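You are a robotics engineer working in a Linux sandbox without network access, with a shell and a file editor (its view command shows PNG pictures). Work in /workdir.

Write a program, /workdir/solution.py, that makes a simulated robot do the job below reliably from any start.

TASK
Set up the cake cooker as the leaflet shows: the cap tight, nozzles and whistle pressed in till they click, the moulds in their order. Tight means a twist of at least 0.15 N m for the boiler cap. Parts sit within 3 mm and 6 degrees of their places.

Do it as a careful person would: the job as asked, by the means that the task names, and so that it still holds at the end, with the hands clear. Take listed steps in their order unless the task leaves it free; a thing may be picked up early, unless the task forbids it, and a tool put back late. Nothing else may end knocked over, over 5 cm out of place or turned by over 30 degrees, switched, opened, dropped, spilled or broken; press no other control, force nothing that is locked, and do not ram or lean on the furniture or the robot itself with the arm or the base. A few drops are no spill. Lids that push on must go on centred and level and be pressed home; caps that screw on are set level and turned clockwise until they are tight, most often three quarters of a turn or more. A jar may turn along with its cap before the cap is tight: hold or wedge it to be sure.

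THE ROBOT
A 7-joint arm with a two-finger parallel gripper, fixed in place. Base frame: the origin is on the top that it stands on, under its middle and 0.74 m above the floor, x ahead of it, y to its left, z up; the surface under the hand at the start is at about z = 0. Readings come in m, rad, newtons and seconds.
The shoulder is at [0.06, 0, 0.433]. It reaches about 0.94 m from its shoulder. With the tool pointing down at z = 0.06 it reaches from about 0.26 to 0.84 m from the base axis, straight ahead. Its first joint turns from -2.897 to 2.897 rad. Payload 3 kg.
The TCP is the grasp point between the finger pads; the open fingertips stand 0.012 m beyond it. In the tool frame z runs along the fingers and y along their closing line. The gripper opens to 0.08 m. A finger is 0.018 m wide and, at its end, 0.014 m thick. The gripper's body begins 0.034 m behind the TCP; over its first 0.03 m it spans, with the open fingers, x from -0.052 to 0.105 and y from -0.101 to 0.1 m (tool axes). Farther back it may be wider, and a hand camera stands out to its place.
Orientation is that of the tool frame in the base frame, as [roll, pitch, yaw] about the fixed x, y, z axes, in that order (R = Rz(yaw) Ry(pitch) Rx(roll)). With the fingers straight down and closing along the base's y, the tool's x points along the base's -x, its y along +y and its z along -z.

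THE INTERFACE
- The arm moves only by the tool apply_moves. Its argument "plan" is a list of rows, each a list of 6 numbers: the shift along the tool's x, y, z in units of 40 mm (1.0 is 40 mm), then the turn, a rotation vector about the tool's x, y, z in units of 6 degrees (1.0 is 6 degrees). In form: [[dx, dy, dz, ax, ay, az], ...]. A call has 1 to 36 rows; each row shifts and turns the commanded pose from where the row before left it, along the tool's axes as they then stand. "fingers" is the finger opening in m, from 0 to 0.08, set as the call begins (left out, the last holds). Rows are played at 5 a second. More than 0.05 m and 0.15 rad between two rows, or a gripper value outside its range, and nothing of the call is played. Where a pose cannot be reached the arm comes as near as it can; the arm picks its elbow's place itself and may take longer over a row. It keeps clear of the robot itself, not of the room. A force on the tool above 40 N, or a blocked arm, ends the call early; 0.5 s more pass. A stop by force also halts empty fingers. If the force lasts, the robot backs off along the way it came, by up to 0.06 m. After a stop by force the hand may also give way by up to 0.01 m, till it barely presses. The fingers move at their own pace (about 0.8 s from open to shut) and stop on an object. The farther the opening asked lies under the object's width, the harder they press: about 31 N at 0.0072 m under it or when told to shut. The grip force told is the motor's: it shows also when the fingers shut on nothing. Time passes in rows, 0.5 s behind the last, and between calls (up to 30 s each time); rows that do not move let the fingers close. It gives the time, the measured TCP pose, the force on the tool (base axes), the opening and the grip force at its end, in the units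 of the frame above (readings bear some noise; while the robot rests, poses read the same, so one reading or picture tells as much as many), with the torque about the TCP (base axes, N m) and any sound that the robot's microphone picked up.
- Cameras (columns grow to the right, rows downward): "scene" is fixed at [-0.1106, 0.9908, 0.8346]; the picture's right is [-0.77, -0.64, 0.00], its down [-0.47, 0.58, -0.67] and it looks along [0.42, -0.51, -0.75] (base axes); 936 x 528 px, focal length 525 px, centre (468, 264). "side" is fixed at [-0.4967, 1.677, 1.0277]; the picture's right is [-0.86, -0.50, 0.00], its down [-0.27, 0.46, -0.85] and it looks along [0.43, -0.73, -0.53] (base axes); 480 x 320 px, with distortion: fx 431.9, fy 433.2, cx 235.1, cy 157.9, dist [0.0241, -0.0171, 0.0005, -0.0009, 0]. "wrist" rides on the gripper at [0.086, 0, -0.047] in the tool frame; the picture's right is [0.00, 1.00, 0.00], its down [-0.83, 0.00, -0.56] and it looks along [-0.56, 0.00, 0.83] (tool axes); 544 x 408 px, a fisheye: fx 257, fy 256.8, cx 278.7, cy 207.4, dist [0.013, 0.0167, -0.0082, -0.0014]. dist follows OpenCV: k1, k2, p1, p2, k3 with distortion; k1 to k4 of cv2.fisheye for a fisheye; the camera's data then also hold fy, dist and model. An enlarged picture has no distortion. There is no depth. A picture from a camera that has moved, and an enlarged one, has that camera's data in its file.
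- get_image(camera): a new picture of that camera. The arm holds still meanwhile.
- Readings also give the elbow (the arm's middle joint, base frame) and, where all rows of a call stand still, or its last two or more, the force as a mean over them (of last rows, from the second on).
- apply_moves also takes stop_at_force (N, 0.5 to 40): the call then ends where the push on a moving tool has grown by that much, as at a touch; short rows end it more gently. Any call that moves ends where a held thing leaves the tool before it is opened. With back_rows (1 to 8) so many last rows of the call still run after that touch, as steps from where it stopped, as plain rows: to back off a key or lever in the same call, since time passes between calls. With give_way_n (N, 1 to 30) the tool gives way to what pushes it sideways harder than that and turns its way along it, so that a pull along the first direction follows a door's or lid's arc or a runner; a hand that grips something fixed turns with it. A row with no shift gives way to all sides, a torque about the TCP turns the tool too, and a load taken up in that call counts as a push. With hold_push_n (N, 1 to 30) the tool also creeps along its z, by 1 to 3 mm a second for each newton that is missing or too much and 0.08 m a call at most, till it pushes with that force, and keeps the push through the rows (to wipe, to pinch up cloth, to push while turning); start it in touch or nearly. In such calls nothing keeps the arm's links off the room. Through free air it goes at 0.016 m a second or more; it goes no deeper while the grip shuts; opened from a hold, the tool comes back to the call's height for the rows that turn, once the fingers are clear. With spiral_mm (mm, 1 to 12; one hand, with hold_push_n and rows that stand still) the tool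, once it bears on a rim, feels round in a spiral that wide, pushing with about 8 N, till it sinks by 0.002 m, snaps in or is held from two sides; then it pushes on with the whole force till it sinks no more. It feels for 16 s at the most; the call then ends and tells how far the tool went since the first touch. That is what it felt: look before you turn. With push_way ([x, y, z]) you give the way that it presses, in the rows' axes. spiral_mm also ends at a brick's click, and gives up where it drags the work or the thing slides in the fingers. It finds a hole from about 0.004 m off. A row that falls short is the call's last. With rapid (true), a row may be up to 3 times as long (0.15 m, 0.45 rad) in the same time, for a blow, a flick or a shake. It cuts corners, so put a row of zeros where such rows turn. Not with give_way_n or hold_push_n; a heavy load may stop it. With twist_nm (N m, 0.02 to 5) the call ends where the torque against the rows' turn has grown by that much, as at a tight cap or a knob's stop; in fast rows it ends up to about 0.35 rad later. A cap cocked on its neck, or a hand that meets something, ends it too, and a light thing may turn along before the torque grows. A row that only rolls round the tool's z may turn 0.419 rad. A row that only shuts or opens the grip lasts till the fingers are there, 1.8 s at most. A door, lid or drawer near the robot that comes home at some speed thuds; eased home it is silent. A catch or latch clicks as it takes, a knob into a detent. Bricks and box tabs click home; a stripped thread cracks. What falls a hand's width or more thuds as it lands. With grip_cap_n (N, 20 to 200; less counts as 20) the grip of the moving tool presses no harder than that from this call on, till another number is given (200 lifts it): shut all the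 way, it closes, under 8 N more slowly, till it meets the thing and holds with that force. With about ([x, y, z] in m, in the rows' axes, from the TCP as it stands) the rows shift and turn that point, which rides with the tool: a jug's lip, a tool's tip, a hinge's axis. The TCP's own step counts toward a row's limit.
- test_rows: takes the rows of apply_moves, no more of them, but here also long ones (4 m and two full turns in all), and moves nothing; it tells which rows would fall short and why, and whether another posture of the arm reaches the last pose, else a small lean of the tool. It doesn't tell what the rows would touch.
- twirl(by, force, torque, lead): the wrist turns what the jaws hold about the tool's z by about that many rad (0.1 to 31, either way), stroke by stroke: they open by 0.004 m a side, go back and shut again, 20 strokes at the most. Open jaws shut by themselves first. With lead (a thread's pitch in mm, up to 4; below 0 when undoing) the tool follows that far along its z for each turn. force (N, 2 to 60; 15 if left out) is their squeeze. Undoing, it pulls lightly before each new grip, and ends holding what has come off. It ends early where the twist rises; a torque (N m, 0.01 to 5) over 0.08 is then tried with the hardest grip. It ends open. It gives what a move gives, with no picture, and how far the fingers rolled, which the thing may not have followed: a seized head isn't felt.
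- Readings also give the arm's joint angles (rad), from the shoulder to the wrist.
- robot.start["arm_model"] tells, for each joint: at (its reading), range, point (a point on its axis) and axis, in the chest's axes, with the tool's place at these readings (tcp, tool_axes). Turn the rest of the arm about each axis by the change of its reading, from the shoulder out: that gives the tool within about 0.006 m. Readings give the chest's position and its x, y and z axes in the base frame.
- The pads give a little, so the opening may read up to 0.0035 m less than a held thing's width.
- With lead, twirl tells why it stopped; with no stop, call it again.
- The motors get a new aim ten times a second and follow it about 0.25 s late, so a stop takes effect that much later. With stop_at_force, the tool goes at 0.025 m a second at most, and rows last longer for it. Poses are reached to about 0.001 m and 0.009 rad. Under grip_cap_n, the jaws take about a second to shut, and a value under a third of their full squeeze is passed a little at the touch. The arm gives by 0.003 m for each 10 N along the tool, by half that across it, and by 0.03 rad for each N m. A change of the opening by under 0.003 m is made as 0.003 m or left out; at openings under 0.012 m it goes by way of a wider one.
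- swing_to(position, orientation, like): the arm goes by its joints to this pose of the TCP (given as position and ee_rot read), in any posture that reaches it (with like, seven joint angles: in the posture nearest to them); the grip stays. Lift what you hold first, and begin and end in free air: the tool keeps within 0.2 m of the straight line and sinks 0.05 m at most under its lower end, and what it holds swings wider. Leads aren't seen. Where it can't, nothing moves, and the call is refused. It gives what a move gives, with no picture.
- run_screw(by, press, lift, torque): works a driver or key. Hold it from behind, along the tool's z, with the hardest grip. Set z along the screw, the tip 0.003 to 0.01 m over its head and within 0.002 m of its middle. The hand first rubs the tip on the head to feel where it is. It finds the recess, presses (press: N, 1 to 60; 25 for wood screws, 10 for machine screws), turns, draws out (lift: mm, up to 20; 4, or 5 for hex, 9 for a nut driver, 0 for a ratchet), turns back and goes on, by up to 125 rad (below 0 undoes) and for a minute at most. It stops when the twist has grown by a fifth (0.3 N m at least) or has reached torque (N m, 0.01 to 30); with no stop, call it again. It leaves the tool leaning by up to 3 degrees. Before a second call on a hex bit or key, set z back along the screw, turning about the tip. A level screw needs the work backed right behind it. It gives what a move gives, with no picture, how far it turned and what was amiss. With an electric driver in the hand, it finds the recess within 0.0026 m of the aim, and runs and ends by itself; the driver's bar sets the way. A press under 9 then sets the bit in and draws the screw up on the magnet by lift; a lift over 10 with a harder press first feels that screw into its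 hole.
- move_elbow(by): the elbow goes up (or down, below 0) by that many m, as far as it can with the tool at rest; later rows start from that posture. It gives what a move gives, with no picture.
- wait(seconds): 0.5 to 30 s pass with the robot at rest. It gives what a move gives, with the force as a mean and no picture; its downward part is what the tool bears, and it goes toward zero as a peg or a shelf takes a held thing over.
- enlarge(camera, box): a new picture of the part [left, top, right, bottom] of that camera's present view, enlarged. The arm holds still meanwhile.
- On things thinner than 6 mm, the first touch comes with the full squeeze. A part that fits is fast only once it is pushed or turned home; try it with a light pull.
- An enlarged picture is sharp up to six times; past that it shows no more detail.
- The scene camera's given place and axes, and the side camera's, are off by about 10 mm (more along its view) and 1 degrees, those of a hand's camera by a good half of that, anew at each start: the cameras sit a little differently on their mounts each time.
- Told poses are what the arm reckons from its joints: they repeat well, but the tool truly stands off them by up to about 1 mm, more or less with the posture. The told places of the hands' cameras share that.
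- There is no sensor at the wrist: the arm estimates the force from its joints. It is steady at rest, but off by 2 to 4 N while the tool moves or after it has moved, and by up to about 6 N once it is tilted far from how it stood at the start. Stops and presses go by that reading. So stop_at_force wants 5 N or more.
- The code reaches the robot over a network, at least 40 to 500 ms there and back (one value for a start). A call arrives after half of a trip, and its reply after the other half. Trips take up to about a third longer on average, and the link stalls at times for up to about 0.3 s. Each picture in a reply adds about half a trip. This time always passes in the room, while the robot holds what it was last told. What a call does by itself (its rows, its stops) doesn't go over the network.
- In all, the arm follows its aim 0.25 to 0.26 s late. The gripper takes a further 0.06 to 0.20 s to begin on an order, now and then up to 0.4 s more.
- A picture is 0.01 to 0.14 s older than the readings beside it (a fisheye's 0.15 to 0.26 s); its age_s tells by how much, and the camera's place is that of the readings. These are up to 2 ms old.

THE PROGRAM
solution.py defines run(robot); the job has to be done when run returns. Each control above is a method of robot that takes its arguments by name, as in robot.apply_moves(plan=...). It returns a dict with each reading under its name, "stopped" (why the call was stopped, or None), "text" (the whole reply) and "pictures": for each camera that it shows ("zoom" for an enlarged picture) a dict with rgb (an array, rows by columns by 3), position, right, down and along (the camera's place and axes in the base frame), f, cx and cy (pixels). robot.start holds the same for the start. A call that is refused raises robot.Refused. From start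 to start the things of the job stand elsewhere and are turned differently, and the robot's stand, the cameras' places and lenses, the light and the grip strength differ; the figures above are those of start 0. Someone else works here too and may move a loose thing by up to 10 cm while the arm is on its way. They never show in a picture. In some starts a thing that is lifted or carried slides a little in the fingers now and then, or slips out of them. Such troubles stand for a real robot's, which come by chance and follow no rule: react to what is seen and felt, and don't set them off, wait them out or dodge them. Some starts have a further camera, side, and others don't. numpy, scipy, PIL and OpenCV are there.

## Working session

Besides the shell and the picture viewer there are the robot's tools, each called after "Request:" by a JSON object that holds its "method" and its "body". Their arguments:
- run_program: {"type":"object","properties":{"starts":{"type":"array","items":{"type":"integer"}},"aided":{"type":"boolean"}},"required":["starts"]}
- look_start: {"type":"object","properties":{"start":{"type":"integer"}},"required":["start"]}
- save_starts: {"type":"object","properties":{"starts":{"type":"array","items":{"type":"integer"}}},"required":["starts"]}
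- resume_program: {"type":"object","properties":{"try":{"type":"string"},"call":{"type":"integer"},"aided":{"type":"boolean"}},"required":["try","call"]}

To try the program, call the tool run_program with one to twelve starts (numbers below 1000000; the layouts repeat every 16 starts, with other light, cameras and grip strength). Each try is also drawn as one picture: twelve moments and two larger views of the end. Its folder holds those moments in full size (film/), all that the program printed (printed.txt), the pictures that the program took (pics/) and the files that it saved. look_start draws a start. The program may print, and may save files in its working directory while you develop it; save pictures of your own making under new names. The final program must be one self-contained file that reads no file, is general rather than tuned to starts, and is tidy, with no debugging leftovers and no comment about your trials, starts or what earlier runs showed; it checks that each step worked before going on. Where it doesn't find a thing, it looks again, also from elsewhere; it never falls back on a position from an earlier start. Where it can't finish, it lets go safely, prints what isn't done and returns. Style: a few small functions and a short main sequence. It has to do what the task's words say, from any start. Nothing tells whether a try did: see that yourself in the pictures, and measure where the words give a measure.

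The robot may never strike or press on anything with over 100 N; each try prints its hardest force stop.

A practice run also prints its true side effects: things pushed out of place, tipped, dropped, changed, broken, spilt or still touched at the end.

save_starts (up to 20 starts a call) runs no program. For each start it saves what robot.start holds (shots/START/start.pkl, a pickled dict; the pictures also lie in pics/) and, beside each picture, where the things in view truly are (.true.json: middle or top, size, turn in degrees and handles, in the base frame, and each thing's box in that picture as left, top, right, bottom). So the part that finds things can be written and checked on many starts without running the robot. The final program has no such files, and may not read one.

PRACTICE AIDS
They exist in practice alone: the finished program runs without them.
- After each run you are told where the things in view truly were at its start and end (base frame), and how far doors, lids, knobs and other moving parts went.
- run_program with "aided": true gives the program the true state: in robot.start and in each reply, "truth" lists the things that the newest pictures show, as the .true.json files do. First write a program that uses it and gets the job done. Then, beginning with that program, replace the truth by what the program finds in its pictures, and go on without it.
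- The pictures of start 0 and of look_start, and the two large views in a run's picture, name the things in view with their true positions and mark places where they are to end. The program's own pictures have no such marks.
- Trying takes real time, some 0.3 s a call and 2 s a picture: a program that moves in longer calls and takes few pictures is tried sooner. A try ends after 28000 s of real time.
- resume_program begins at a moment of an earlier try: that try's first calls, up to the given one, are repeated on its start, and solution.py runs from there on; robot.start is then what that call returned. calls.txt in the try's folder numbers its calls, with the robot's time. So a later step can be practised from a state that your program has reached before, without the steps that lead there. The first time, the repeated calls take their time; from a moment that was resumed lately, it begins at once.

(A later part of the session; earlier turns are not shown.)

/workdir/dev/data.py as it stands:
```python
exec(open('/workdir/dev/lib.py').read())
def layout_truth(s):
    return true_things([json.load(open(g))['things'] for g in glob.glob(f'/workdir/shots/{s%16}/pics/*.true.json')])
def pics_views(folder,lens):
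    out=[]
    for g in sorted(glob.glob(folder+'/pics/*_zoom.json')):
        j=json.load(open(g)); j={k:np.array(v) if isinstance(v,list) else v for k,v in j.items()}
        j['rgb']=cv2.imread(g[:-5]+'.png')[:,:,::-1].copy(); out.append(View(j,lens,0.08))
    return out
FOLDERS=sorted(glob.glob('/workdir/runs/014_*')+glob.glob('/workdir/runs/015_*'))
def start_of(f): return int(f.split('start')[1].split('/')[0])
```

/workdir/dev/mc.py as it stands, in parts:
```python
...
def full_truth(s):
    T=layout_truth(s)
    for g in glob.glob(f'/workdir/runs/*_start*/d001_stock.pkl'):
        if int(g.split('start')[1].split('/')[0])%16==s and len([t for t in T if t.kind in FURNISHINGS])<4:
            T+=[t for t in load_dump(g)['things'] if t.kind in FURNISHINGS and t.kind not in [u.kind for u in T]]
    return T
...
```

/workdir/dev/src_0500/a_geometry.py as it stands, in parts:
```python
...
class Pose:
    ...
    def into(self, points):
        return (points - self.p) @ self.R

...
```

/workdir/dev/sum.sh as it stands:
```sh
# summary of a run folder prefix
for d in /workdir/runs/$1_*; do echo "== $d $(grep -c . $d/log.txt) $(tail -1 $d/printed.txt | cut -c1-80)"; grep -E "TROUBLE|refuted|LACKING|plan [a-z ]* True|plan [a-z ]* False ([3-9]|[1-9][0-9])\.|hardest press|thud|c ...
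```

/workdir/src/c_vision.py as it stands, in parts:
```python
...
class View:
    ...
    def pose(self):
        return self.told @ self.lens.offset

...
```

Request:
{"method": "run_program", "body": {"starts": [209,210,212,215,216,217,220,221], "aided": true}}

```text
start 209: the program ran to its end; ended at 784 s after 505 calls; force stops 0; side effects: none; picture: runs/026_start209/film.png
truly, at the start (base frame, m): cake boiler middle [0.279, 0.323, 0.05], turned -89.0 degrees; green bamboo mould middle [0.38, 0.02, 0.038], turned -90.0 degrees; mould lid middle [0.25, 0.1, 0.023], turned -90.0 degrees; pink bamboo mould middle [0.38, -0.06, 0.038], turned -90.0 degrees; mould lid middle [0.25, 0.02, 0.023], turned -90.0 degrees; yellow bamboo mould middle [0.347, 0.125, 0.038], turned 171.0 degrees; mould lid middle [0.25, -0.06, 0.023], turned -90.0 degrees; cake pusher middle [0.296, 0.671, 0.051], turned 124.0 degrees; steam nozzle middle [0.194, 0.62, 0.024], turned -167.0 degrees; steam nozzle middle [0.134, 0.711, 0.015], turned 85.0 degrees; steam nozzle middle [0.178, 0.517, 0.024], turned -158.0 degrees; boiler cap middle [0.317, 0.5, 0.018], turned 37.0 degrees; bamboo whistle middle [0.395, 0.68, 0.059], turned -90.0 degrees; nozzle board middle [0.31, 0.6, 0.013], turned -90.0 degrees; cake cooker leaflet middle [0.581, 0.314, 0.133], turned -89.0 degrees
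truly, at the end (base frame, m): cake boiler middle [0.279, 0.323, 0.05], turned -89.0 degrees; green bamboo mould middle [0.246, 0.397, 0.136], turned -9.0 degrees; mould lid middle [0.246, 0.397, 0.177], turned 11.0 degrees; pink bamboo mould middle [0.247, 0.322, 0.136], turned -9.0 degrees; mould lid middle [0.248, 0.322, 0.177], turned -39.0 degrees; yellow bamboo mould middle [0.248, 0.247, 0.136], turned 151.0 degrees; mould lid middle [0.249, 0.247, 0.177], turned -19.0 degrees; cake pusher middle [0.325, 0.328, 0.127], turned 105.0 degrees; steam nozzle middle [0.247, 0.322, 0.102], turned -11.0 degrees; steam nozzle middle [0.248, 0.247, 0.102], turned -25.0 degrees; steam nozzle middle [0.246, 0.397, 0.102], turned -167.0 degrees; boiler cap middle [0.325, 0.243, 0.096], turned 27.0 degrees; bamboo whistle middle [0.324, 0.408, 0.135], turned 180.0 degrees; cake cooker leaflet middle [0.581, 0.314, 0.133], turned -89.0 degrees; nozzle board middle [0.31, 0.6, 0.013], turned -90.0 degrees; mould tray middle [0.31, 0.02, 0.007], turned -90.0 degrees
The cake cooker is set up.

start 210: the program ran to its end; ended at 919 s after 553 calls; force stops 0; side effects: none; picture: runs/026_start210/film.png
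truly, at the start (base frame, m): cake boiler middle [0.292, 0.367, 0.05], turned -93.0 degrees; green bamboo mould middle [0.38, 0.07, 0.038], turned -90.0 degrees; mould lid middle [0.25, 0.15, 0.023], turned -90.0 degrees; pink bamboo mould middle [0.38, -0.01, 0.038], turned -90.0 degrees; mould lid middle [0.25, 0.07, 0.023], turned -90.0 degrees; yellow bamboo mould middle [0.417, 0.186, 0.038], turned -52.0 degrees; mould lid middle [0.25, -0.01, 0.023], turned -90.0 degrees; cake pusher middle [0.26, 0.707, 0.051], turned 80.0 degrees; steam nozzle middle [0.184, 0.802, 0.018], turned 175.0 degrees; steam nozzle middle [0.168, 0.682, 0.024], turned -180.0 degrees; steam nozzle middle [0.239, 0.622, 0.024], turned 70.0 degrees; boiler cap middle [0.291, 0.546, 0.018], turned -94.0 degrees; bamboo whistle middle [0.395, 0.73, 0.059], turned -90.0 degrees; nozzle board middle [0.31, 0.65, 0.013], turned -90.0 degrees; mould tray middle [0.31, 0.07, 0.007], turned -90.0 degrees; cake cooker leaflet middle [0.575, 0.345, 0.133], turned -89.0 degrees
truly, at the end (base frame, m): cake boiler middle [0.292, 0.367, 0.05], turned -93.0 degrees; green bamboo mould middle [0.264, 0.444, 0.136], turned -30.0 degrees; mould lid middle [0.265, 0.444, 0.177], turned 50.0 degrees; pink bamboo mould middle [0.26, 0.369, 0.136], turned -28.0 degrees; mould lid middle [0.26, 0.368, 0.177], turned -40.0 degrees; yellow bamboo mould middle [0.256, 0.294, 0.136], turned -11.0 degrees; mould lid middle [0.256, 0.294, 0.177], turned -29.0 degrees; cake pusher middle [0.339, 0.37, 0.127], turned 60.0 degrees; steam nozzle middle [0.256, 0.294, 0.102], turned -94.0 degrees; steam nozzle middle [0.26, 0.369, 0.102], turned 160.0 degrees; steam nozzle middle [0.265, 0.444, 0.102], turned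 76.0 degrees; boiler cap middle [0.331, 0.284, 0.096], turned -115.0 degrees; bamboo whistle middle [0.343, 0.449, 0.135], turned -179.0 degrees; cake cooker leaflet middle [0.575, 0.345, 0.133], turned -89.0 degrees; nozzle board middle [0.31, 0.65, 0.013], turned -90.0 degrees; mould tray middle [0.31, 0.07, 0.007], turned -90.0 degrees
TROUBLE the nozzle had to be set aside first [0.314 0.686 0.09 ] t 586.9
The cake cooker is set up.

start 212: the program ran to its end; ended at 770 s after 541 calls; force stops 0; side effects: none; picture: runs/026_start212/film.png
truly, at the start (base frame, m): cake boiler middle [0.278, 0.299, 0.05], turned -90.0 degrees; green bamboo mould middle [0.38, 0.02, 0.038], turned -90.0 degrees; mould lid middle [0.25, 0.1, 0.023], turned -90.0 degrees; pink bamboo mould middle [0.38, -0.06, 0.038], turned -90.0 degrees; mould lid middle [0.25, 0.02, 0.023], turned -90.0 degrees; yellow bamboo mould middle [0.388, 0.109, 0.038], turned -95.0 degrees; mould lid middle [0.25, -0.06, 0.023], turned -90.0 degrees; cake pusher middle [0.413, 0.694, 0.051], turned 21.0 degrees; steam nozzle middle [0.233, 0.704, 0.024], turned -57.0 degrees; steam nozzle middle [0.17, 0.508, 0.024], turned -22.0 degrees; steam nozzle middle [0.117, 0.641, 0.015], turned -72.0 degrees; boiler cap middle [0.289, 0.48, 0.018], turned -127.0 degrees; bamboo whistle middle [0.372, 0.687, 0.059], turned -89.0 degrees; nozzle board middle [0.288, 0.606, 0.013], turned -89.0 degrees
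truly, at the end (base frame, m): cake boiler middle [0.278, 0.298, 0.05], turned -90.0 degrees; green bamboo mould middle [0.246, 0.373, 0.136], turned -11.0 degrees; mould lid middle [0.246, 0.373, 0.177], turned 21.0 degrees; pink bamboo mould middle [0.247, 0.299, 0.136], turned -28.0 degrees; mould lid middle [0.246, 0.298, 0.177], turned -8.0 degrees; yellow bamboo mould middle [0.247, 0.224, 0.136], turned -111.0 degrees; mould lid middle [0.246, 0.225, 0.177], turned -6.0 degrees; cake pusher middle [0.324, 0.304, 0.127], turned -88.0 degrees; steam nozzle middle [0.246, 0.223, 0.102], turned 80.0 degrees; steam nozzle middle [0.246, 0.373, 0.102], turned 46.0 degrees; steam nozzle middle [0.246, 0.298, 0.102], turned -71.0 degrees; boiler cap middle [0.322, 0.218, 0.096], turned -168.0 degrees; bamboo whistle middle [0.324, 0.383, 0.135], turned 173.0 degrees; cake cooker leaflet middle [0.579, 0.288, 0.133], turned -89.0 degrees; mould tray middle [0.31, 0.02, 0.007], turned -90.0 degrees; nozzle board middle [0.288, 0.606, 0.013], turned -89.0 degrees
TROUBLE stopped in row 3: the held thing left the tool; the commanded pose is now the measured one [0.242 0.708 0.067] t 472.5
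The cake cooker is set up.

start 215: the program ran to its end; ended at 817 s after 578 calls; force stops 0; side effects: none; picture: runs/026_start215/film.png
truly, at the start (base frame, m): cake boiler middle [0.27, 0.31, 0.05], turned -90.0 degrees; green bamboo mould middle [0.38, 0.02, 0.038], turned -90.0 degrees; mould lid middle [0.25, 0.1, 0.023], turned -90.0 degrees; pink bamboo mould middle [0.38, -0.06, 0.038], turned -90.0 degrees; mould lid middle [0.25, 0.02, 0.023], turned -90.0 degrees; yellow bamboo mould middle [0.408, 0.373, 0.034], turned -37.0 degrees; mould lid middle [0.25, -0.06, 0.023], turned -90.0 degrees; cake pusher middle [0.503, 0.7, 0.01], turned 83.0 degrees; steam nozzle middle [0.195, 0.71, 0.024], turned 77.0 degrees; steam nozzle middle [0.213, 0.636, 0.024], turned 161.0 degrees; steam nozzle middle [0.19, 0.533, 0.024], turned -175.0 degrees; boiler cap middle [0.432, 0.521, 0.018], turned 113.0 degrees; bamboo whistle middle [0.395, 0.68, 0.059], turned -90.0 degrees; nozzle board middle [0.31, 0.6, 0.013], turned -90.0 degrees
truly, at the end (base frame, m): cake boiler middle [0.27, 0.309, 0.05], turned -90.0 degrees; green bamboo mould middle [0.239, 0.384, 0.136], turned -9.0 degrees; mould lid middle [0.238, 0.384, 0.177], turned 10.0 degrees; pink bamboo mould middle [0.239, 0.31, 0.136], turned -19.0 degrees; mould lid middle [0.238, 0.31, 0.177], turned -40.0 degrees; yellow bamboo mould middle [0.238, 0.235, 0.136], turned -25.0 degrees; mould lid middle [0.239, 0.234, 0.177], turned -19.0 degrees; cake pusher middle [0.316, 0.313, 0.127], turned -175.0 degrees; steam nozzle middle [0.238, 0.234, 0.102], turned -33.0 degrees; steam nozzle middle [0.238, 0.309, 0.102], turned 142.0 degrees; steam nozzle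 middle [0.238, 0.384, 0.102], turned -37.0 degrees; boiler cap middle [0.314, 0.229, 0.096], turned 125.0 degrees; bamboo whistle middle [0.317, 0.394, 0.135], turned -179.0 degrees; cake cooker leaflet middle [0.584, 0.281, 0.133], turned -91.0 degrees; nozzle board middle [0.31, 0.6, 0.013], turned -90.0 degrees; mould tray middle [0.31, 0.02, 0.007], turned -90.0 degrees
TROUBLE the pusher had to be set aside first [0.288 0.641 0.084] t 418.0
The cake cooker is set up.

start 216: the program ran to its end; ended at 891 s after 534 calls; force stops 0; side effects: none; picture: runs/026_start216/film.png
truly, at the start (base frame, m): cake boiler middle [0.274, 0.265, 0.05], turned -169.0 degrees; green bamboo mould middle [0.38, -0.03, 0.038], turned -90.0 degrees; mould lid middle [0.25, 0.05, 0.023], turned -90.0 degrees; pink bamboo mould middle [0.38, -0.11, 0.038], turned -90.0 degrees; mould lid middle [0.25, -0.03, 0.023], turned -90.0 degrees; yellow bamboo mould middle [0.404, 0.063, 0.038], turned -147.0 degrees; mould lid middle [0.25, -0.11, 0.023], turned -90.0 degrees; cake pusher middle [0.311, 0.53, 0.051], turned -165.0 degrees; steam nozzle middle [0.122, 0.582, 0.015], turned -7.0 degrees; steam nozzle middle [0.197, 0.651, 0.024], turned 158.0 degrees; steam nozzle middle [0.124, 0.647, 0.015], turned -17.0 degrees; boiler cap middle [0.274, 0.467, 0.018], turned 158.0 degrees; bamboo whistle middle [0.381, 0.617, 0.059], turned -90.0 degrees; nozzle board middle [0.296, 0.538, 0.013], turned -90.0 degrees
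truly, at the end (base frame, m): cake boiler middle [0.276, 0.266, 0.05], turned -169.0 degrees; green bamboo mould middle [0.343, 0.312, 0.136], turned -39.0 degrees; mould lid middle [0.343, 0.312, 0.177], turned -30.0 degrees; pink bamboo mould middle [0.269, 0.298, 0.136], turned 54.0 degrees; mould lid middle [0.269, 0.297, 0.177], turned -20.0 degrees; yellow bamboo mould middle [0.195, 0.283, 0.136], turned -48.0 degrees; mould lid middle [0.196, 0.282, 0.177], turned 2.0 degrees; cake pusher middle [0.288, 0.221, 0.127], turned 125.0 degrees; steam nozzle middle [0.343, 0.312, 0.102], turned -16.0 degrees; steam nozzle middle [0.269, 0.297, 0.102], turned 0.0 degrees; steam nozzle middle [0.196, 0.282, 0.102], turned -36.0 degrees; boiler cap middle [0.206, 0.207, 0.096], turned 13.0 degrees; bamboo whistle middle [0.368, 0.237, 0.135], turned -119.0 degrees; cake cooker leaflet middle [0.57, 0.26, 0.133], turned -90.0 degrees; nozzle board middle [0.296, 0.538, 0.013], turned -90.0 degrees; mould tray middle [0.31, -0.03, 0.007], turned -90.0 degrees
The cake cooker is set up.

start 217: the program ran to its end; ended at 1110 s after 635 calls; force stops 0; side effects: none; picture: runs/026_start217/film.png
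truly, at the start (base frame, m): cake boiler middle [0.277, 0.335, 0.05], turned 10.0 degrees; green bamboo mould middle [0.38, 0.02, 0.038], turned -90.0 degrees; mould lid middle [0.25, 0.1, 0.023], turned -90.0 degrees; pink bamboo mould middle [0.38, -0.06, 0.038], turned -90.0 degrees; mould lid middle [0.25, 0.02, 0.023], turned -90.0 degrees; yellow bamboo mould middle [0.365, 0.186, 0.034], turned -20.0 degrees; mould lid middle [0.25, -0.06, 0.023], turned -90.0 degrees; cake pusher middle [0.503, 0.64, 0.01], turned -98.0 degrees; steam nozzle middle [0.246, 0.736, 0.024], turned 136.0 degrees; steam nozzle middle [0.233, 0.569, 0.024], turned -170.0 degrees; steam nozzle middle [0.156, 0.75, 0.015], turned 179.0 degrees; boiler cap middle [0.418, 0.505, 0.018], turned 6.0 degrees; bamboo whistle middle [0.395, 0.68, 0.059], turned -90.0 degrees; cake cooker leaflet middle [0.57, 0.31, 0.133], turned -90.0 degrees; mould tray middle [0.31, 0.02, 0.007], turned -90.0 degrees
truly, at the end (base frame, m): cake boiler middle [0.277, 0.335, 0.05], turned 10.0 degrees; green bamboo mould middle [0.209, 0.291, 0.136], turned -38.0 degrees; mould lid middle [0.209, 0.291, 0.177], turned -40.0 degrees; pink bamboo mould middle [0.283, 0.304, 0.136], turned -49.0 degrees; mould lid middle [0.283, 0.304, 0.177], turned -40.0 degrees; yellow bamboo mould middle [0.357, 0.318, 0.136], turned -7.0 degrees; mould lid middle [0.357, 0.317, 0.177], turned -10.0 degrees; cake pusher middle [0.263, 0.379, 0.127], turned 129.0 degrees; steam nozzle middle [0.283, 0.304, 0.102], turned -105.0 degrees; steam nozzle middle [0.209, 0.29, 0.102], turned 171.0 degrees; steam nozzle middle [0.356, 0.317, 0.102], turned 15.0 degrees; boiler cap middle [0.348, 0.393, 0.096], turned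 -13.0 degrees; bamboo whistle middle [0.185, 0.365, 0.135], turned 171.0 degrees; cake cooker leaflet middle [0.57, 0.31, 0.133], turned -90.0 degrees; nozzle board middle [0.31, 0.6, 0.013], turned -90.0 degrees
TROUBLE the pusher had to be set aside first [0.267 0.642 0.085] t 557.8
TROUBLE the nozzle isn't where it was [0.156 0.752 0.094] t 746.6
The cake cooker is set up.

start 220: the program ran to its end; ended at 799 s after 550 calls; force stops 0; side effects: none; picture: runs/026_start220/film.png
truly, at the start (base frame, m): cake boiler middle [0.349, -0.058, 0.05], turned -66.0 degrees; green bamboo mould middle [0.212, -0.325, 0.038], turned -135.0 degrees; mould lid middle [0.177, -0.177, 0.023], turned -135.0 degrees; pink bamboo mould middle [0.156, -0.382, 0.038], turned -135.0 degrees; mould lid middle [0.12, -0.233, 0.023], turned -135.0 degrees; yellow bamboo mould middle [0.261, -0.22, 0.038], turned -146.0 degrees; mould lid middle [0.064, -0.29, 0.023], turned -135.0 degrees; cake pusher middle [0.638, 0.018, 0.051], turned -125.0 degrees; steam nozzle middle [0.491, 0.298, 0.015], turned 33.0 degrees; steam nozzle middle [0.553, 0.225, 0.024], turned 20.0 degrees; steam nozzle middle [0.411, 0.158, 0.024], turned 167.0 degrees; boiler cap middle [0.489, 0.095, 0.018], turned -94.0 degrees; bamboo whistle middle [0.689, 0.131, 0.059], turned -135.0 degrees; nozzle board middle [0.573, 0.134, 0.013], turned -135.0 degrees
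truly, at the end (base frame, m): cake boiler middle [0.349, -0.058, 0.05], turned -66.0 degrees; green bamboo mould middle [0.289, -0.003, 0.136], turned -54.0 degrees; mould lid middle [0.29, -0.004, 0.177], turned -75.0 degrees; pink bamboo mould middle [0.32, -0.072, 0.136], turned -110.0 degrees; mould lid middle [0.319, -0.071, 0.177], turned -75.0 degrees; yellow bamboo mould middle [0.352, -0.14, 0.136], turned -105.0 degrees; mould lid middle [0.351, -0.14, 0.177], turned -75.0 degrees; cake pusher middle [0.389, -0.034, 0.127], turned 163.0 degrees; steam nozzle middle [0.351, -0.139, 0.102], turned -15.0 degrees; steam nozzle middle [0.32, -0.071, 0.102], turned -106.0 degrees; steam nozzle middle [0.289, -0.003, 0.102], turned 167.0 degrees; boiler cap middle [0.422, -0.113, 0.096], turned -139.0 degrees; bamboo whistle middle [0.356, 0.038, 0.135], turned -145.0 degrees; cake cooker leaflet middle [0.551, -0.254, 0.133], turned -135.0 degrees; nozzle board middle [0.573, 0.134, 0.013], turned -135.0 degrees
TROUBLE the part isn't in the fingers as it should be [ 0.157 -0.382  0.062] t 575.7
The cake cooker is set up.

start 221: the program ran to its end; ended at 776 s after 571 calls; force stops 0; side effects: none; picture: runs/026_start221/film.png
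truly, at the start (base frame, m): cake boiler middle [0.27, 0.31, 0.05], turned -90.0 degrees; green bamboo mould middle [0.38, 0.02, 0.038], turned -90.0 degrees; mould lid middle [0.25, 0.1, 0.023], turned -90.0 degrees; pink bamboo mould middle [0.38, -0.06, 0.038], turned -90.0 degrees; mould lid middle [0.25, 0.02, 0.023], turned -90.0 degrees; yellow bamboo mould middle [0.373, 0.111, 0.038], turned -70.0 degrees; mould lid middle [0.25, -0.06, 0.023], turned -90.0 degrees; cake pusher middle [0.304, 0.674, 0.051], turned -36.0 degrees; steam nozzle middle [0.229, 0.716, 0.024], turned 19.0 degrees; steam nozzle middle [0.174, 0.626, 0.024], turned -109.0 degrees; steam nozzle middle [0.172, 0.517, 0.024], turned 27.0 degrees; boiler cap middle [0.392, 0.379, 0.009], turned -104.0 degrees; bamboo whistle middle [0.379, 0.672, 0.059], turned -95.0 degrees; nozzle board middle [0.287, 0.6, 0.013], turned -95.0 degrees; cake cooker leaflet middle [0.573, 0.39, 0.133], turned -88.0 degrees
truly, at the end (base frame, m): cake boiler middle [0.27, 0.31, 0.05], turned -90.0 degrees; green bamboo mould middle [0.238, 0.386, 0.136], turned -14.0 degrees; mould lid middle [0.238, 0.386, 0.177], turned 17.0 degrees; pink bamboo mould middle [0.237, 0.31, 0.136], turned -19.0 degrees; mould lid middle [0.238, 0.31, 0.177], turned -39.0 degrees; yellow bamboo mould middle [0.239, 0.235, 0.136], turned 61.0 degrees; mould lid middle [0.239, 0.235, 0.177], turned -19.0 degrees; cake pusher middle [0.316, 0.315, 0.127], turned -68.0 degrees; steam nozzle middle [0.238, 0.235, 0.102], turned -118.0 degrees; steam nozzle middle [0.238, 0.31, 0.102], turned 162.0 degrees; steam nozzle middle [0.238, 0.385, 0.102], turned 90.0 degrees; boiler cap middle [0.314, 0.23, 0.096], turned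 -93.0 degrees; bamboo whistle middle [0.316, 0.395, 0.135], turned -175.0 degrees; cake cooker leaflet middle [0.573, 0.39, 0.133], turned -88.0 degrees; nozzle board middle [0.287, 0.6, 0.013], turned -95.0 degrees; mould tray middle [0.31, 0.02, 0.007], turned -90.0 degrees
TROUBLE stopped in row 6: the held thing left the tool; the commanded pose is now the measured one [0.214 0.522 0.17 ] t 389.6
TROUBLE stopped in row 3: the held thing left the tool; the commanded pose is now the measured one [0.38  0.021 0.093] t 498.8
The cake cooker is set up.
```

```bash
cd /workdir; sh dev/sum.sh 026; grep -B8 -A12 "nozzle isn't where" runs/026_start217/log.txt | grep -v '^      \.' | cut -c1-200; grep -B10 -A22 "isn't in the fingers" runs/026_start220/log.txt | cut -c1-200
```

```text
== /workdir/runs/026_start209 560 The cake cooker is set up.
== /workdir/runs/026_start210 608 The cake cooker is set up.
   LACKING ['nozzle']
   plan nozzle True 6.9 [ 1.42  0.81  0.02 -0.12 -0.31 -3.2 ] [1.22 0.73 0.03 0.58 0.03 1.33] 0.053 waist_holds
   TROUBLE the nozzle had to be set aside first [0.314 0.686 0.09 ] t 586.9
== /workdir/runs/026_start212 597 The cake cooker is set up.
   TROUBLE stopped in row 3: the held thing left the tool; the commanded pose is now the measured one [0.242 0.708 0.067] t 472.5
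== /workdir/runs/026_start215 642 The cake cooker is set up.
   plan pusher True 10.6 [ 1.    0.82  0.02 -0.35 -0.62 -2.43] [ 1.23  0.68  0.03 -0.64  0.13 -1.44] 0.028 rough_holds
   TROUBLE the pusher had to be set aside first [0.288 0.641 0.084] t 418.0
   plan pusher False 4.64 [ 1.18  0.68  0.03  0.43 -0.04 -1.48] [0.88 0.41 0.16 0.88 0.57 0.99] 0.036 top_holds
== /workdir/runs/026_start216 596 The cake cooker is set up.
   LACKING ['nozzle']
== /workdir/runs/026_start217 702 The cake cooker is set up.
   LACKING ['pusher']
   plan pusher True 2.96 [ 0.98  0.77  0.02 -0.27 -0.21 -2.22] [ 1.26  0.67  0.03 -0.35 -0.11 -1.88] 0.021 waist_holds
   TROUBLE the pusher had to be set aside first [0.267 0.642 0.085] t 557.8
   plan pusher False 5.98 [ 1.19  0.69  0.03  0.41  0.16 -1.95] [ 1.09  0.44  0.16 -0.54  0.9  -0.54] 0.036 top_holds
   TROUBLE the nozzle isn't where it was [0.156 0.752 0.094] t 746.6
   plan nozzle False 4.59 [ 1.35  0.82  0.03  0.05 -0.43 -2.1 ] [0.82 0.44 0.12 0.16 0.68 0.24] 0.038 top_holds
== /workdir/runs/026_start220 607 The cake cooker is set up.
   TROUBLE the part isn't in the fingers as it should be [ 0.157 -0.382  0.062] t 575.7
== /workdir/runs/026_start221 626 The cake cooker is set up.
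      . t=389.6 n=15  p=[0.2144, 0.5218, 0.1705] F=[-0.1, -1.4, 0.5] T=[0.24, -0.02, 0.1] w=0.0 q=[1.6, 0.5, -0.3, 2.1, 0.2, 0.7, -0.3] {'stopped': 'stopped in row 6: the
   TROUBLE stopped in row 6: the held thing left the tool; the commanded pose is now the measured one [0.214 0.522 0.17 ] t 389.6
   TROUBLE stopped in row 3: the held thing left the tool; the commanded pose is now the measured one [0.38  0.021 0.093] t 498.8
   dump 35 examine
   examine nozzle [16.22 12.27 -0.26] tilt 0.0 0.0 belief 0.03
   dump 36 examine
   examine nozzle [19.48 13.2  -0.57] tilt 0.0 11.2 belief 0.03
   TROUBLE the nozzle isn't where it was [0.156 0.752 0.094] t 746.6
   look about [0.157 0.752 0.014]
   verify pusher [0. 0. 0.] 0.0 0.0 0.0
   dump 37 stock
   found nozzle [0.234  0.8036 0.0141] 37 0.59 False
   STEP nozzle t 769.2 cpu 69
   dump 44 examine
   examine pink mould [0.45 0.19 0.43] tilt 0.0 0.0 belief 0.91
      . t=565.8 n=2  p=[0.1563, -0.3825, 0.0875] F=[1.5, -0.8, 0.1] T=[0.41, 0.17, 0.15] w=0.0485 q=[-0.4, 0.7, -0.8, 2.4, 0.9, 0.8, -0.5] 
      . t=567.0 n=3  p=[0.1573, -0.3827, 0.0874] F=[1.2, -0.3, -0.8] T=[0.26, 0.2, 0.11] w=0.0485 q=[-0.4, 0.7, -0.8, 2.4, 0.9, 0.8, -0.5] 
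      . t=568.3 n=3  p=[0.1566, -0.3825, 0.088] F=[1.1, -0.3, 0.2] T=[0.23, 0.08, 0.1] w=0.0485 q=[-0.4, 0.7, -0.8, 2.4, 0.9, 0.8, -0.5] 
      . t=570.1 n=6 {'stop_at_force': 8} p=[0.1569, -0.3815, 0.0622] F=[1.1, 0.1, 0.6] T=[0.26, -0.03, 0.23] w=0.0485 q=[-0.5, 0.8, -0.7, 2.3, 1.0, 0.8, -0.5] 
      . t=571.4 n=3  p=[0.1568, -0.3827, 0.0635] F=[1.6, -1.0, 0.1] T=[0.55, 0.08, 0.08] w=0.0485 q=[-0.5, 0.8, -0.7, 2.3, 1.0, 0.8, -0.5] 
      . t=572.6 n=3  p=[0.1556, -0.3825, 0.0624] F=[0.9, -1.9, 0.9] T=[0.59, -0.02, 0.1] w=0.0485 q=[-0.5, 0.8, -0.7, 2.3, 1.0, 0.8, -0.5] 
      . t=573.8 n=3  p=[0.1573, -0.3822, 0.0621] F=[1.1, -1.2, 0.6] T=[0.36, -0.01, 0.13] w=0.0485 q=[-0.5, 0.8, -0.7, 2.3, 1.0, 0.8, -0.5] 
      . t=575.7 n=3 {'fingers': 0.0} p=[0.1573, -0.3822, 0.062] F=[1.2, -1.1, 0.5] T=[0.36, -0.02, 0.13] w=0.0 q=[-0.5, 0.8, -0.7, 2.3, 1.0, 0.8, -0.5] 
   TROUBLE the part isn't in the fingers as it should be [ 0.157 -0.382  0.062] t 575.7
      . t=576.7 n=2  p=[0.1573, -0.3822, 0.062] F=[1.0, -1.1, 0.5] T=[0.35, -0.02, 0.13] w=0.0 q=[-0.5, 0.8, -0.7, 2.3, 1.0, 0.8, -0.5] 
      . t=578.2 n=3 {'fingers': 0.01} p=[0.1573, -0.3821, 0.062] F=[1.2, -1.1, 0.5] T=[0.34, -0.02, 0.13] w=0.01 q=[-0.5, 0.8, -0.7, 2.3, 1.0, 0.8, -0.5] 
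      . t=579.4 n=3  p=[0.1569, -0.3811, 0.1227] F=[2.3, -1.5, 0.4] T=[0.49, 0.1, 0.0] w=0.01 q=[-0.4, 0.6, -0.9, 2.4, 0.8, 0.9, -0.4] 
   look about [ 0.157 -0.382  0.062]
      . t=581.2 n=3 {'fingers': 0.08} p=[0.1568, -0.3811, 0.1226] F=[2.1, -1.4, 0.3] T=[0.5, 0.09, -0.01] w=0.0795 q=[-0.4, 0.7, -0.9, 2.4, 0.8, 0.9, -0.4] 
      . t=582.9 n=2  p=[0.1576, -0.3822, 0.1376] F=[1.0, 0.0, 0.5] T=[0.27, 0.13, -0.05] w=0.0795 q=[-0.3, 0.6, -0.9, 2.4, 0.8, 0.9, -0.4] 
      . t=585.5 n=10  p=[0.1634, -0.3783, 0.2422] F=[0.9, -0.3, 0.2] T=[0.12, 0.13, -0.15] w=0.0795 q=[0.5, 0.6, -1.6, 2.7, 0.9, 0.7, 0.6] 
      . t=590.1 n=16  p=[0.1509, -0.3789, 0.2419] F=[0.7, -0.3, 0.1] T=[0.28, 0.06, -0.02] w=0.0795 q=[0.7, 0.2, -1.9, 2.7, 0.4, 0.5, -1.2] 
      . t=594.6 n=16  p=[0.1577, -0.3887, 0.2418] F=[0.5, -1.5, 0.1] T=[0.28, 0.14, -0.1] w=0.0795 q=[0.9, 0.1, -2.2, 2.7, 0.2, 0.5, -3.1] 
   verify pusher [0. 0. 0.] 0.0 0.0 0.0
   verify green mould [0. 0. 0.] 0.0 0.0 0.0
   dump 45 stock
   found pink mould [ 0.2289 -0.3634  0.0378] 0 0.79 False
   STEP pink mould t 594.6 cpu 58
      . t=598.9 n=5  p=[0.1572, -0.3891, 0.3999] F=[-0.4, -0.2, 1.1] T=[0.12, -0.04, -0.05] w=0.0795 q=[1.1, 0.5, -2.4, 2.6, 0.4, 1.0, -3.3] 
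   untwist [ 1.1  0.5 -2.4  2.6  0.4  1.  -3.3] [ 0.157 -0.389  0.4  ]
   plan pink mould False 0.43 [-1.14  0.4   0.06  0.24  0.26  0.74] [-0.26  0.27  0.16  0.31  0.17  1.07] 0.05 top_holds
      . t=606.7 n=3 {'fingers': 0.05} p=[0.181, -0.4855, 0.3999] F=[0.5, -0.5, 0.1] T=[0.05, 0.03, 0.01] w=0.0496 q=[-1.3, -0.1, -0.0, 2.3, -0.0, 1.0, -0.8] 
      . t=610.1 n=13  p=[0.2291, -0.3624, 0.1381] F=[1.9, -0.9, 0.8] T=[0.34, 0.01, 0.22] w=0.0496 q=[-1.2, 0.3, 0.1, 2.5, 0.4, 0.6, 0.4] 
      . t=611.1 n=2  p=[0.2288, -0.3636, 0.1269] F=[0.7, -0.7, 0.4] T=[0.33, 0.08, 0.17] w=0.0496 q=[-1.2, 0.4, 0.1, 2.5, 0.4, 0.6, 0.3] 
   dump 46 examine
   examine pink mould [-0.11 -0.22  0.89] tilt 0.0 0.0 belief 0.91
```

View /workdir/runs/026_start217/film.png

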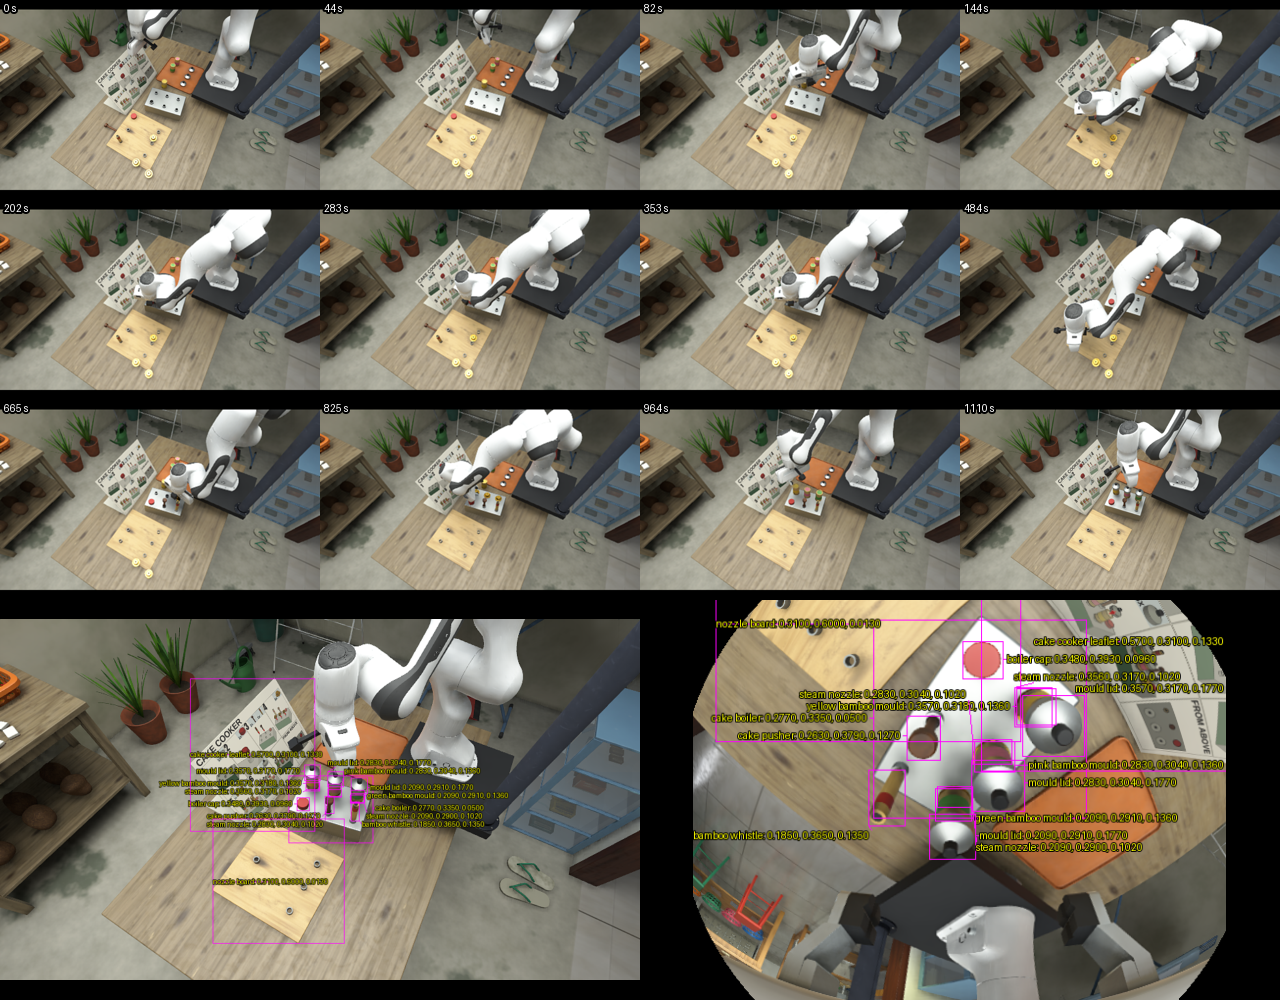

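```bash
cd /workdir; cat > dev/lay.py <<'E'
import sys; sys.argv=sys.argv[:1]
__name__='x'
exec(open('/workdir/dev/mc.py').read())
for s in range(16):
    T=full_truth(s); g=lambda k:[t for t in T if t.kind==k]
    yaw=lambda t:round(float(np.degrees(np.arctan2(t.pose.R[1,0],t.pose.R[0,0]))))
    B=g('board')[0]; Y=g('tray')[0]
    f=lambda t:f"({t.pose.p[0]:.2f},{t.pose.p[1]:.2f},{yaw(t)})"
    loc=lambda t,F:"(%d,%d%s)"%(*(F.pose.into(t.middle)[:2]*1000),' t%d'%t.true_tilt if t.true_tilt>3 else '')
    print(s,'boi',f(g('boiler')[0]),'lea',f(g('leaflet')[0]),'boa',f(B),'tra',f(Y),'| cap',*[loc(t,B) for t in g('cap')],'pus',*[loc(t,B) for t in g('pusher')],'noz',*[loc(t,B) for t in g('nozzle')],'yel',*[loc(t,Y) for t in g('yellow mould')])
E
OMP_NUM_THREADS=1 python3 dev/lay.py; for r in 019_start103 022_start151 018_start87 026_start215; do echo $r; grep "plan pusher" runs/$r/log.txt; done
```

```text
0 boi (0.27,0.41,-90) lea (0.48,0.40,-90) boa (0.31,0.70,-90) tra (0.31,0.12,90) | cap (118,-18) pus (-31,-33) noz (-117,-145) (-47,-138) (102,-119) yel (249,-85)
1 boi (0.28,0.32,-89) lea (0.48,0.31,-89) boa (0.31,0.60,-90) tra (0.31,0.02,90) | cap (99,6) pus (-71,-13) noz (-20,-115 t35) (-111,-175) (82,-132) yel (103,-36)
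2 boi (0.29,0.37,-93) lea (0.48,0.34,-89) boa (0.31,0.65,-90) tra (0.31,0.07,90) | cap (104,-19) pus (-56,-50) noz (-151,-126 t49) (-31,-142) (28,-71 t35) yel (115,-107)
3 boi (0.27,0.31,-90) lea (0.48,0.34,-91) boa (0.31,0.60,-90) tra (0.31,0.02,-90) | cap (210,102) pus (-137,82) noz (126,-99) (-94,-182) (52,-117) yel (-290,98)
4 boi (0.28,0.30,-90) lea (0.48,0.29,-89) boa (0.29,0.60,-89) tra (0.31,0.02,-90) | cap (124,-2) pus (-87,125) noz (-100,-53 t35) (94,-119 t35) (-39,-171) yel (-91,78)
5 boi (0.28,0.31,-85) lea (0.49,0.35,-88) boa (0.29,0.60,-92) tra (0.31,0.02,90) | cap (181,141) pus (-120,18) noz (25,-74 t35) (112,-86) (-90,-165) yel (299,-131)
6 boi (0.27,0.25,-96) lea (0.48,0.31,-89) boa (0.31,0.55,-90) tra (0.31,-0.03,90) | cap (271,99) pus (-125,88) noz (-68,-143) (146,-185) (109,-71) yel (113,-48)
7 boi (0.27,0.31,-90) lea (0.49,0.28,-91) boa (0.31,0.60,-90) tra (0.31,0.02,-90) | cap (80,121) pus (-98,193 t84) noz (-109,-114) (-35,-96) (67,-120 t35) yel (-353,98)
8 boi (0.27,0.27,-169) lea (0.47,0.26,-90) boa (0.30,0.54,-90) tra (0.31,-0.03,-90) | cap (72,-22) pus (9,14) noz (-42,-174) (-111,-99 t35) (-107,-172) yel (-92,94)
9 boi (0.28,0.34,10) lea (0.47,0.31,-90) boa (0.31,0.60,-90) tra (0.31,0.02,-90) | cap (95,107) pus (-39,192 t84) noz (-135,-64) (31,-77) (-149,-154) yel (-166,55)
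10 boi (0.32,0.21,-90) lea (0.49,0.22,-91) boa (0.31,0.50,-90) tra (0.31,-0.08,90) | cap (126,100) pus (-64,126) noz (-40,-177) (115,-62) (116,-131) yel (94,-43)
11 boi (0.27,0.31,-90) lea (0.48,0.30,-90) boa (0.30,0.60,-91) tra (0.31,0.02,-90) | cap (332,129) pus (50,22) noz (-134,-139) (-89,-54 t35) (109,-125) yel (-334,84)
12 boi (0.35,-0.06,-66) lea (0.48,-0.19,-135) boa (0.57,0.13,-135) tra (0.16,-0.28,45) | cap (86,-31) pus (36,127) noz (-57,-173 t35) (-50,-78 t35) (97,-131) yel (110,-31)
13 boi (0.27,0.31,-90) lea (0.48,0.39,-88) boa (0.29,0.60,-95) tra (0.31,0.02,-90) | cap (210,123) pus (-75,9) noz (-109,-69) (-15,-115) (93,-107 t35) yel (-90,63)
14 boi (0.32,0.21,-73) lea (0.48,0.23,-90) boa (0.31,0.50,-90) tra (0.31,-0.08,90) | cap (72,39) pus (49,140) noz (-107,-157) (12,-115 t35) (110,-100) yel (82,-57)
15 boi (0.29,0.32,-88) lea (0.48,0.31,-90) boa (0.31,0.60,-90) tra (0.31,0.02,90) | cap (100,87) pus (25,100) noz (-46,-75) (-76,-181) (44,-116) yel (182,-108)
019_start103
   plan pusher True 8.51 [ 1.    0.8   0.02 -0.41 -0.27 -2.16] [ 1.25  0.69  0.03 -0.44  0.22 -1.11] 0.08
   plan pusher False 4.62 [ 1.18  0.67  0.03  0.4  -0.15 -1.21] [0.88 0.41 0.16 0.88 0.57 1.  ] 0.036
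022_start151
   plan pusher True 10.59 [ 1.    0.8   0.02 -0.4  -0.27 -2.16] [ 1.25  0.69  0.03 -0.44  0.22 -1.11] 0.08
   plan pusher False 4.61 [ 1.19  0.66  0.03  0.38 -0.19 -1.11] [0.88 0.41 0.16 0.88 0.57 1.  ] 0.036
018_start87
026_start215
   plan pusher True 10.6 [ 1.    0.82  0.02 -0.35 -0.62 -2.43] [ 1.23  0.68  0.03 -0.64  0.13 -1.44] 0.028 rough_holds
   plan pusher False 4.64 [ 1.18  0.68  0.03  0.43 -0.04 -1.48] [0.88 0.41 0.16 0.88 0.57 0.99] 0.036 top_holds
```

```bash
cd /workdir; sed -i "s/^if ARGS:/__name__='__main__'; simulate.__module__='__main__'\nif ARGS:/" dev/mc2.py; OMP_NUM_THREADS=1 timeout 570 python3 dev/mc2.py 0 60 | cut -c1-200
```

```text
ok 0 L13 (0.28,0.29,-88) pushd4.7 lidd3.2 10s
ok 1 L7 (0.30,0.32,-152)  10s
ok 2 L13 (0.29,0.34,-162)  10s
ok 3 L12 (0.34,-0.05,153)  10s
ok 4 L11 (0.31,0.33,-162) capd5.1 pushd5.5 10s
ok 5 L10 (0.27,0.23,-91)  10s
ok 6 L7 (0.32,0.32,43) pushd5.2 10s
ok 7 L15 (0.28,0.33,-92) capd7.3 10s
ok 8 L11 (0.27,0.32,67) pushd5.4 10s
FAIL 9 L6 (0.28,0.24,-85) no grip on the cap fits [0.614 0.588 0.009] [] 14s
ok 10 L12 (0.38,-0.04,163) pushd7.5 nozzd4.3 10s
ok 11 L2 (0.30,0.36,-81) pushA1.9>84 pushd6.2 13s
FAIL 12 L9 (0.29,0.34,-86) no grip on the cap fits [0.645 0.552 0.009] [] 12s
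ok 13 L14 (0.27,0.23,-85) pushA4.9>84 capd5.9 pushd4.9 41s
ok 14 L2 (0.30,0.33,163) pushA1.9>84 pushd4.4 13s
ok 15 L14 (0.29,0.22,169)  11s
ok 16 L8 (0.27,0.24,-98) pushA3.3>84 pushd5.1 lidd4.4 18s
ok 17 L11 (0.28,0.32,110) capd5.7 10s
ok 18 L14 (0.31,0.19,23)  9s
ok 19 L9 (0.29,0.31,-87) pushA3.7>84 pushd5.9 12s
ok 20 L14 (0.29,0.21,-46)  10s
ok 21 L4 (0.31,0.30,-86)  10s
ok 22 L12 (0.35,-0.07,-103) capd11.0 9s
ok 23 L0 (0.31,0.43,-85) capd5.1 10s
ok 24 L6 (0.30,0.26,117)  10s
ok 25 L8 (0.27,0.23,-93) lidd4.3 10s
ok 26 L13 (0.31,0.32,87) pushA1.5>84 pushA2.7>84 pushd4.6 13s
ok 27 L0 (0.29,0.43,-91) pushA4.0>84 pushA3.5>84 pushd7.5 nozzd3.7 12s
ok 28 L10 (0.31,0.18,-84) lidd3.5 10s
ok 29 L14 (0.28,0.23,97) pushA1.6>84 pushd4.8 13s
ok 30 L1 (0.31,0.30,-57) lidd3.7 11s
ok 31 L8 (0.30,0.26,152)  10s
ok 32 L14 (0.30,0.22,46)  9s
ok 33 L14 (0.31,0.19,-84) capA8.1>0 pushA5.7>84 pushd4.5 lidd3.1 34s
ok 34 L1 (0.29,0.30,-75)  10s
ok 35 L1 (0.32,0.34,-88)  10s
ok 36 L6 (0.30,0.27,-128) capA12.4>0 24s
ok 37 L2 (0.29,0.34,-97) pushA6.9>84 pushd7.8 lidd4.4 12s
ok 38 L3 (0.32,0.30,169) yelld4.2 11s
ok 39 L15 (0.30,0.32,-41)  11s
ok 40 L8 (0.29,0.27,-92)  10s
ok 41 L10 (0.31,0.18,-90) capd5.9 lidd3.4 10s
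ok 42 L1 (0.27,0.29,-141)  11s
ok 43 L8 (0.28,0.27,-179)  11s
ok 44 L10 (0.30,0.22,-92) pushd11.6 10s
ok 45 L14 (0.29,0.18,-175) pushA1.6>84 pushd4.5 14s
ok 46 L8 (0.31,0.24,8) pushd7.9 9s
ok 47 L1 (0.30,0.28,-18)  10s
ok 48 L2 (0.30,0.35,95) pushd5.6 10s
ok 49 L0 (0.30,0.40,51)  10s
ok 50 L12 (0.35,-0.06,-132)  11s
ok 51 L6 (0.31,0.28,2)  11s
ok 52 L15 (0.28,0.31,-92)  10s
ok 53 L12 (0.36,-0.09,-127)  10s
ok 54 L4 (0.26,0.30,-60) capd9.3 10s
ok 55 L15 (0.29,0.33,-92)  11s
ok 56 L5 (0.28,0.29,-99) nozzd4.0 lidd4.9 10s
FAIL 57 L1 (0.29,0.32,-147) no grip on the cap fits [0.608 0.618 0.009] [] 29s
ok 58 L8 (0.29,0.28,20)  10s
ok 59 L12 (0.35,-0.04,-124)  10s
```

```bash
cd /workdir; sed -i "s/if pl\[2\]>0.05 or /if (kind=='cap' and B.pose.into(pl)[1]>0.16) or pl[2]>0.05 or /" dev/mc2.py; (OMP_NUM_THREADS=1 python3 dev/mc2.py 100 150 > dev/mc2_a.txt; BMOVE=1 OMP_NUM_THREADS=1 python3 dev/mc2.py 300 80 > dev/mc2_b.txt); for f in a b; do cut -d' ' -f1 dev/mc2_$f.txt | sort | uniq -c; grep FAIL dev/mc2_$f.txt | cut -c1-200; done
```

```text
Still running in the background as job /tmp/bash_jobs.1000/b94d51664764 (pid 9634).
```

```bash
cat /tmp/bash_jobs.1000/b94d51664764/stdout; cd /workdir; grep -c A dev/mc2_a.txt
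```

```text
      8 FAIL
    142 ok
FAIL 101 L4 (0.27,0.30,-167) no grip on the cap fits [0.435 0.431 0.009] [] 15s
FAIL 127 L8 (0.29,0.27,-161) no grip on the cap fits [0.429 0.364 0.009] [] 27s
FAIL 131 L7 (0.30,0.30,-92) no grip on the cap fits [0.45  0.294 0.009] [] 13s
FAIL 184 L5 (0.27,0.32,49) no grip on the cap fits [0.413 0.427 0.009] [] 14s
FAIL 186 L0 (0.30,0.39,-81) no grip on the cap fits [0.427 0.537 0.009] [] 11s
FAIL 194 L15 (0.29,0.31,-91) no grip on the cap fits [0.428 0.427 0.009] [] 23s
FAIL 204 L11 (0.29,0.33,-18) no grip on the cap fits [0.433 0.416 0.009] [] 13s
FAIL 219 L2 (0.31,0.39,-94) no grip on the cap fits [0.437 0.373 0.009] [] 13s
      3 FAIL
     77 ok
FAIL 307 L15 (0.34,0.33,-88) no grip on the cap fits [0.444 0.281 0.009] [] 12s
FAIL 332 L6 (0.28,0.29,167) no grip on the cap fits [0.44  0.282 0.009] [] 15s
FAIL 377 L12 (0.30,-0.06,-53) no grip on the cap fits [ 0.537 -0.053  0.009] [] 30s
26
```

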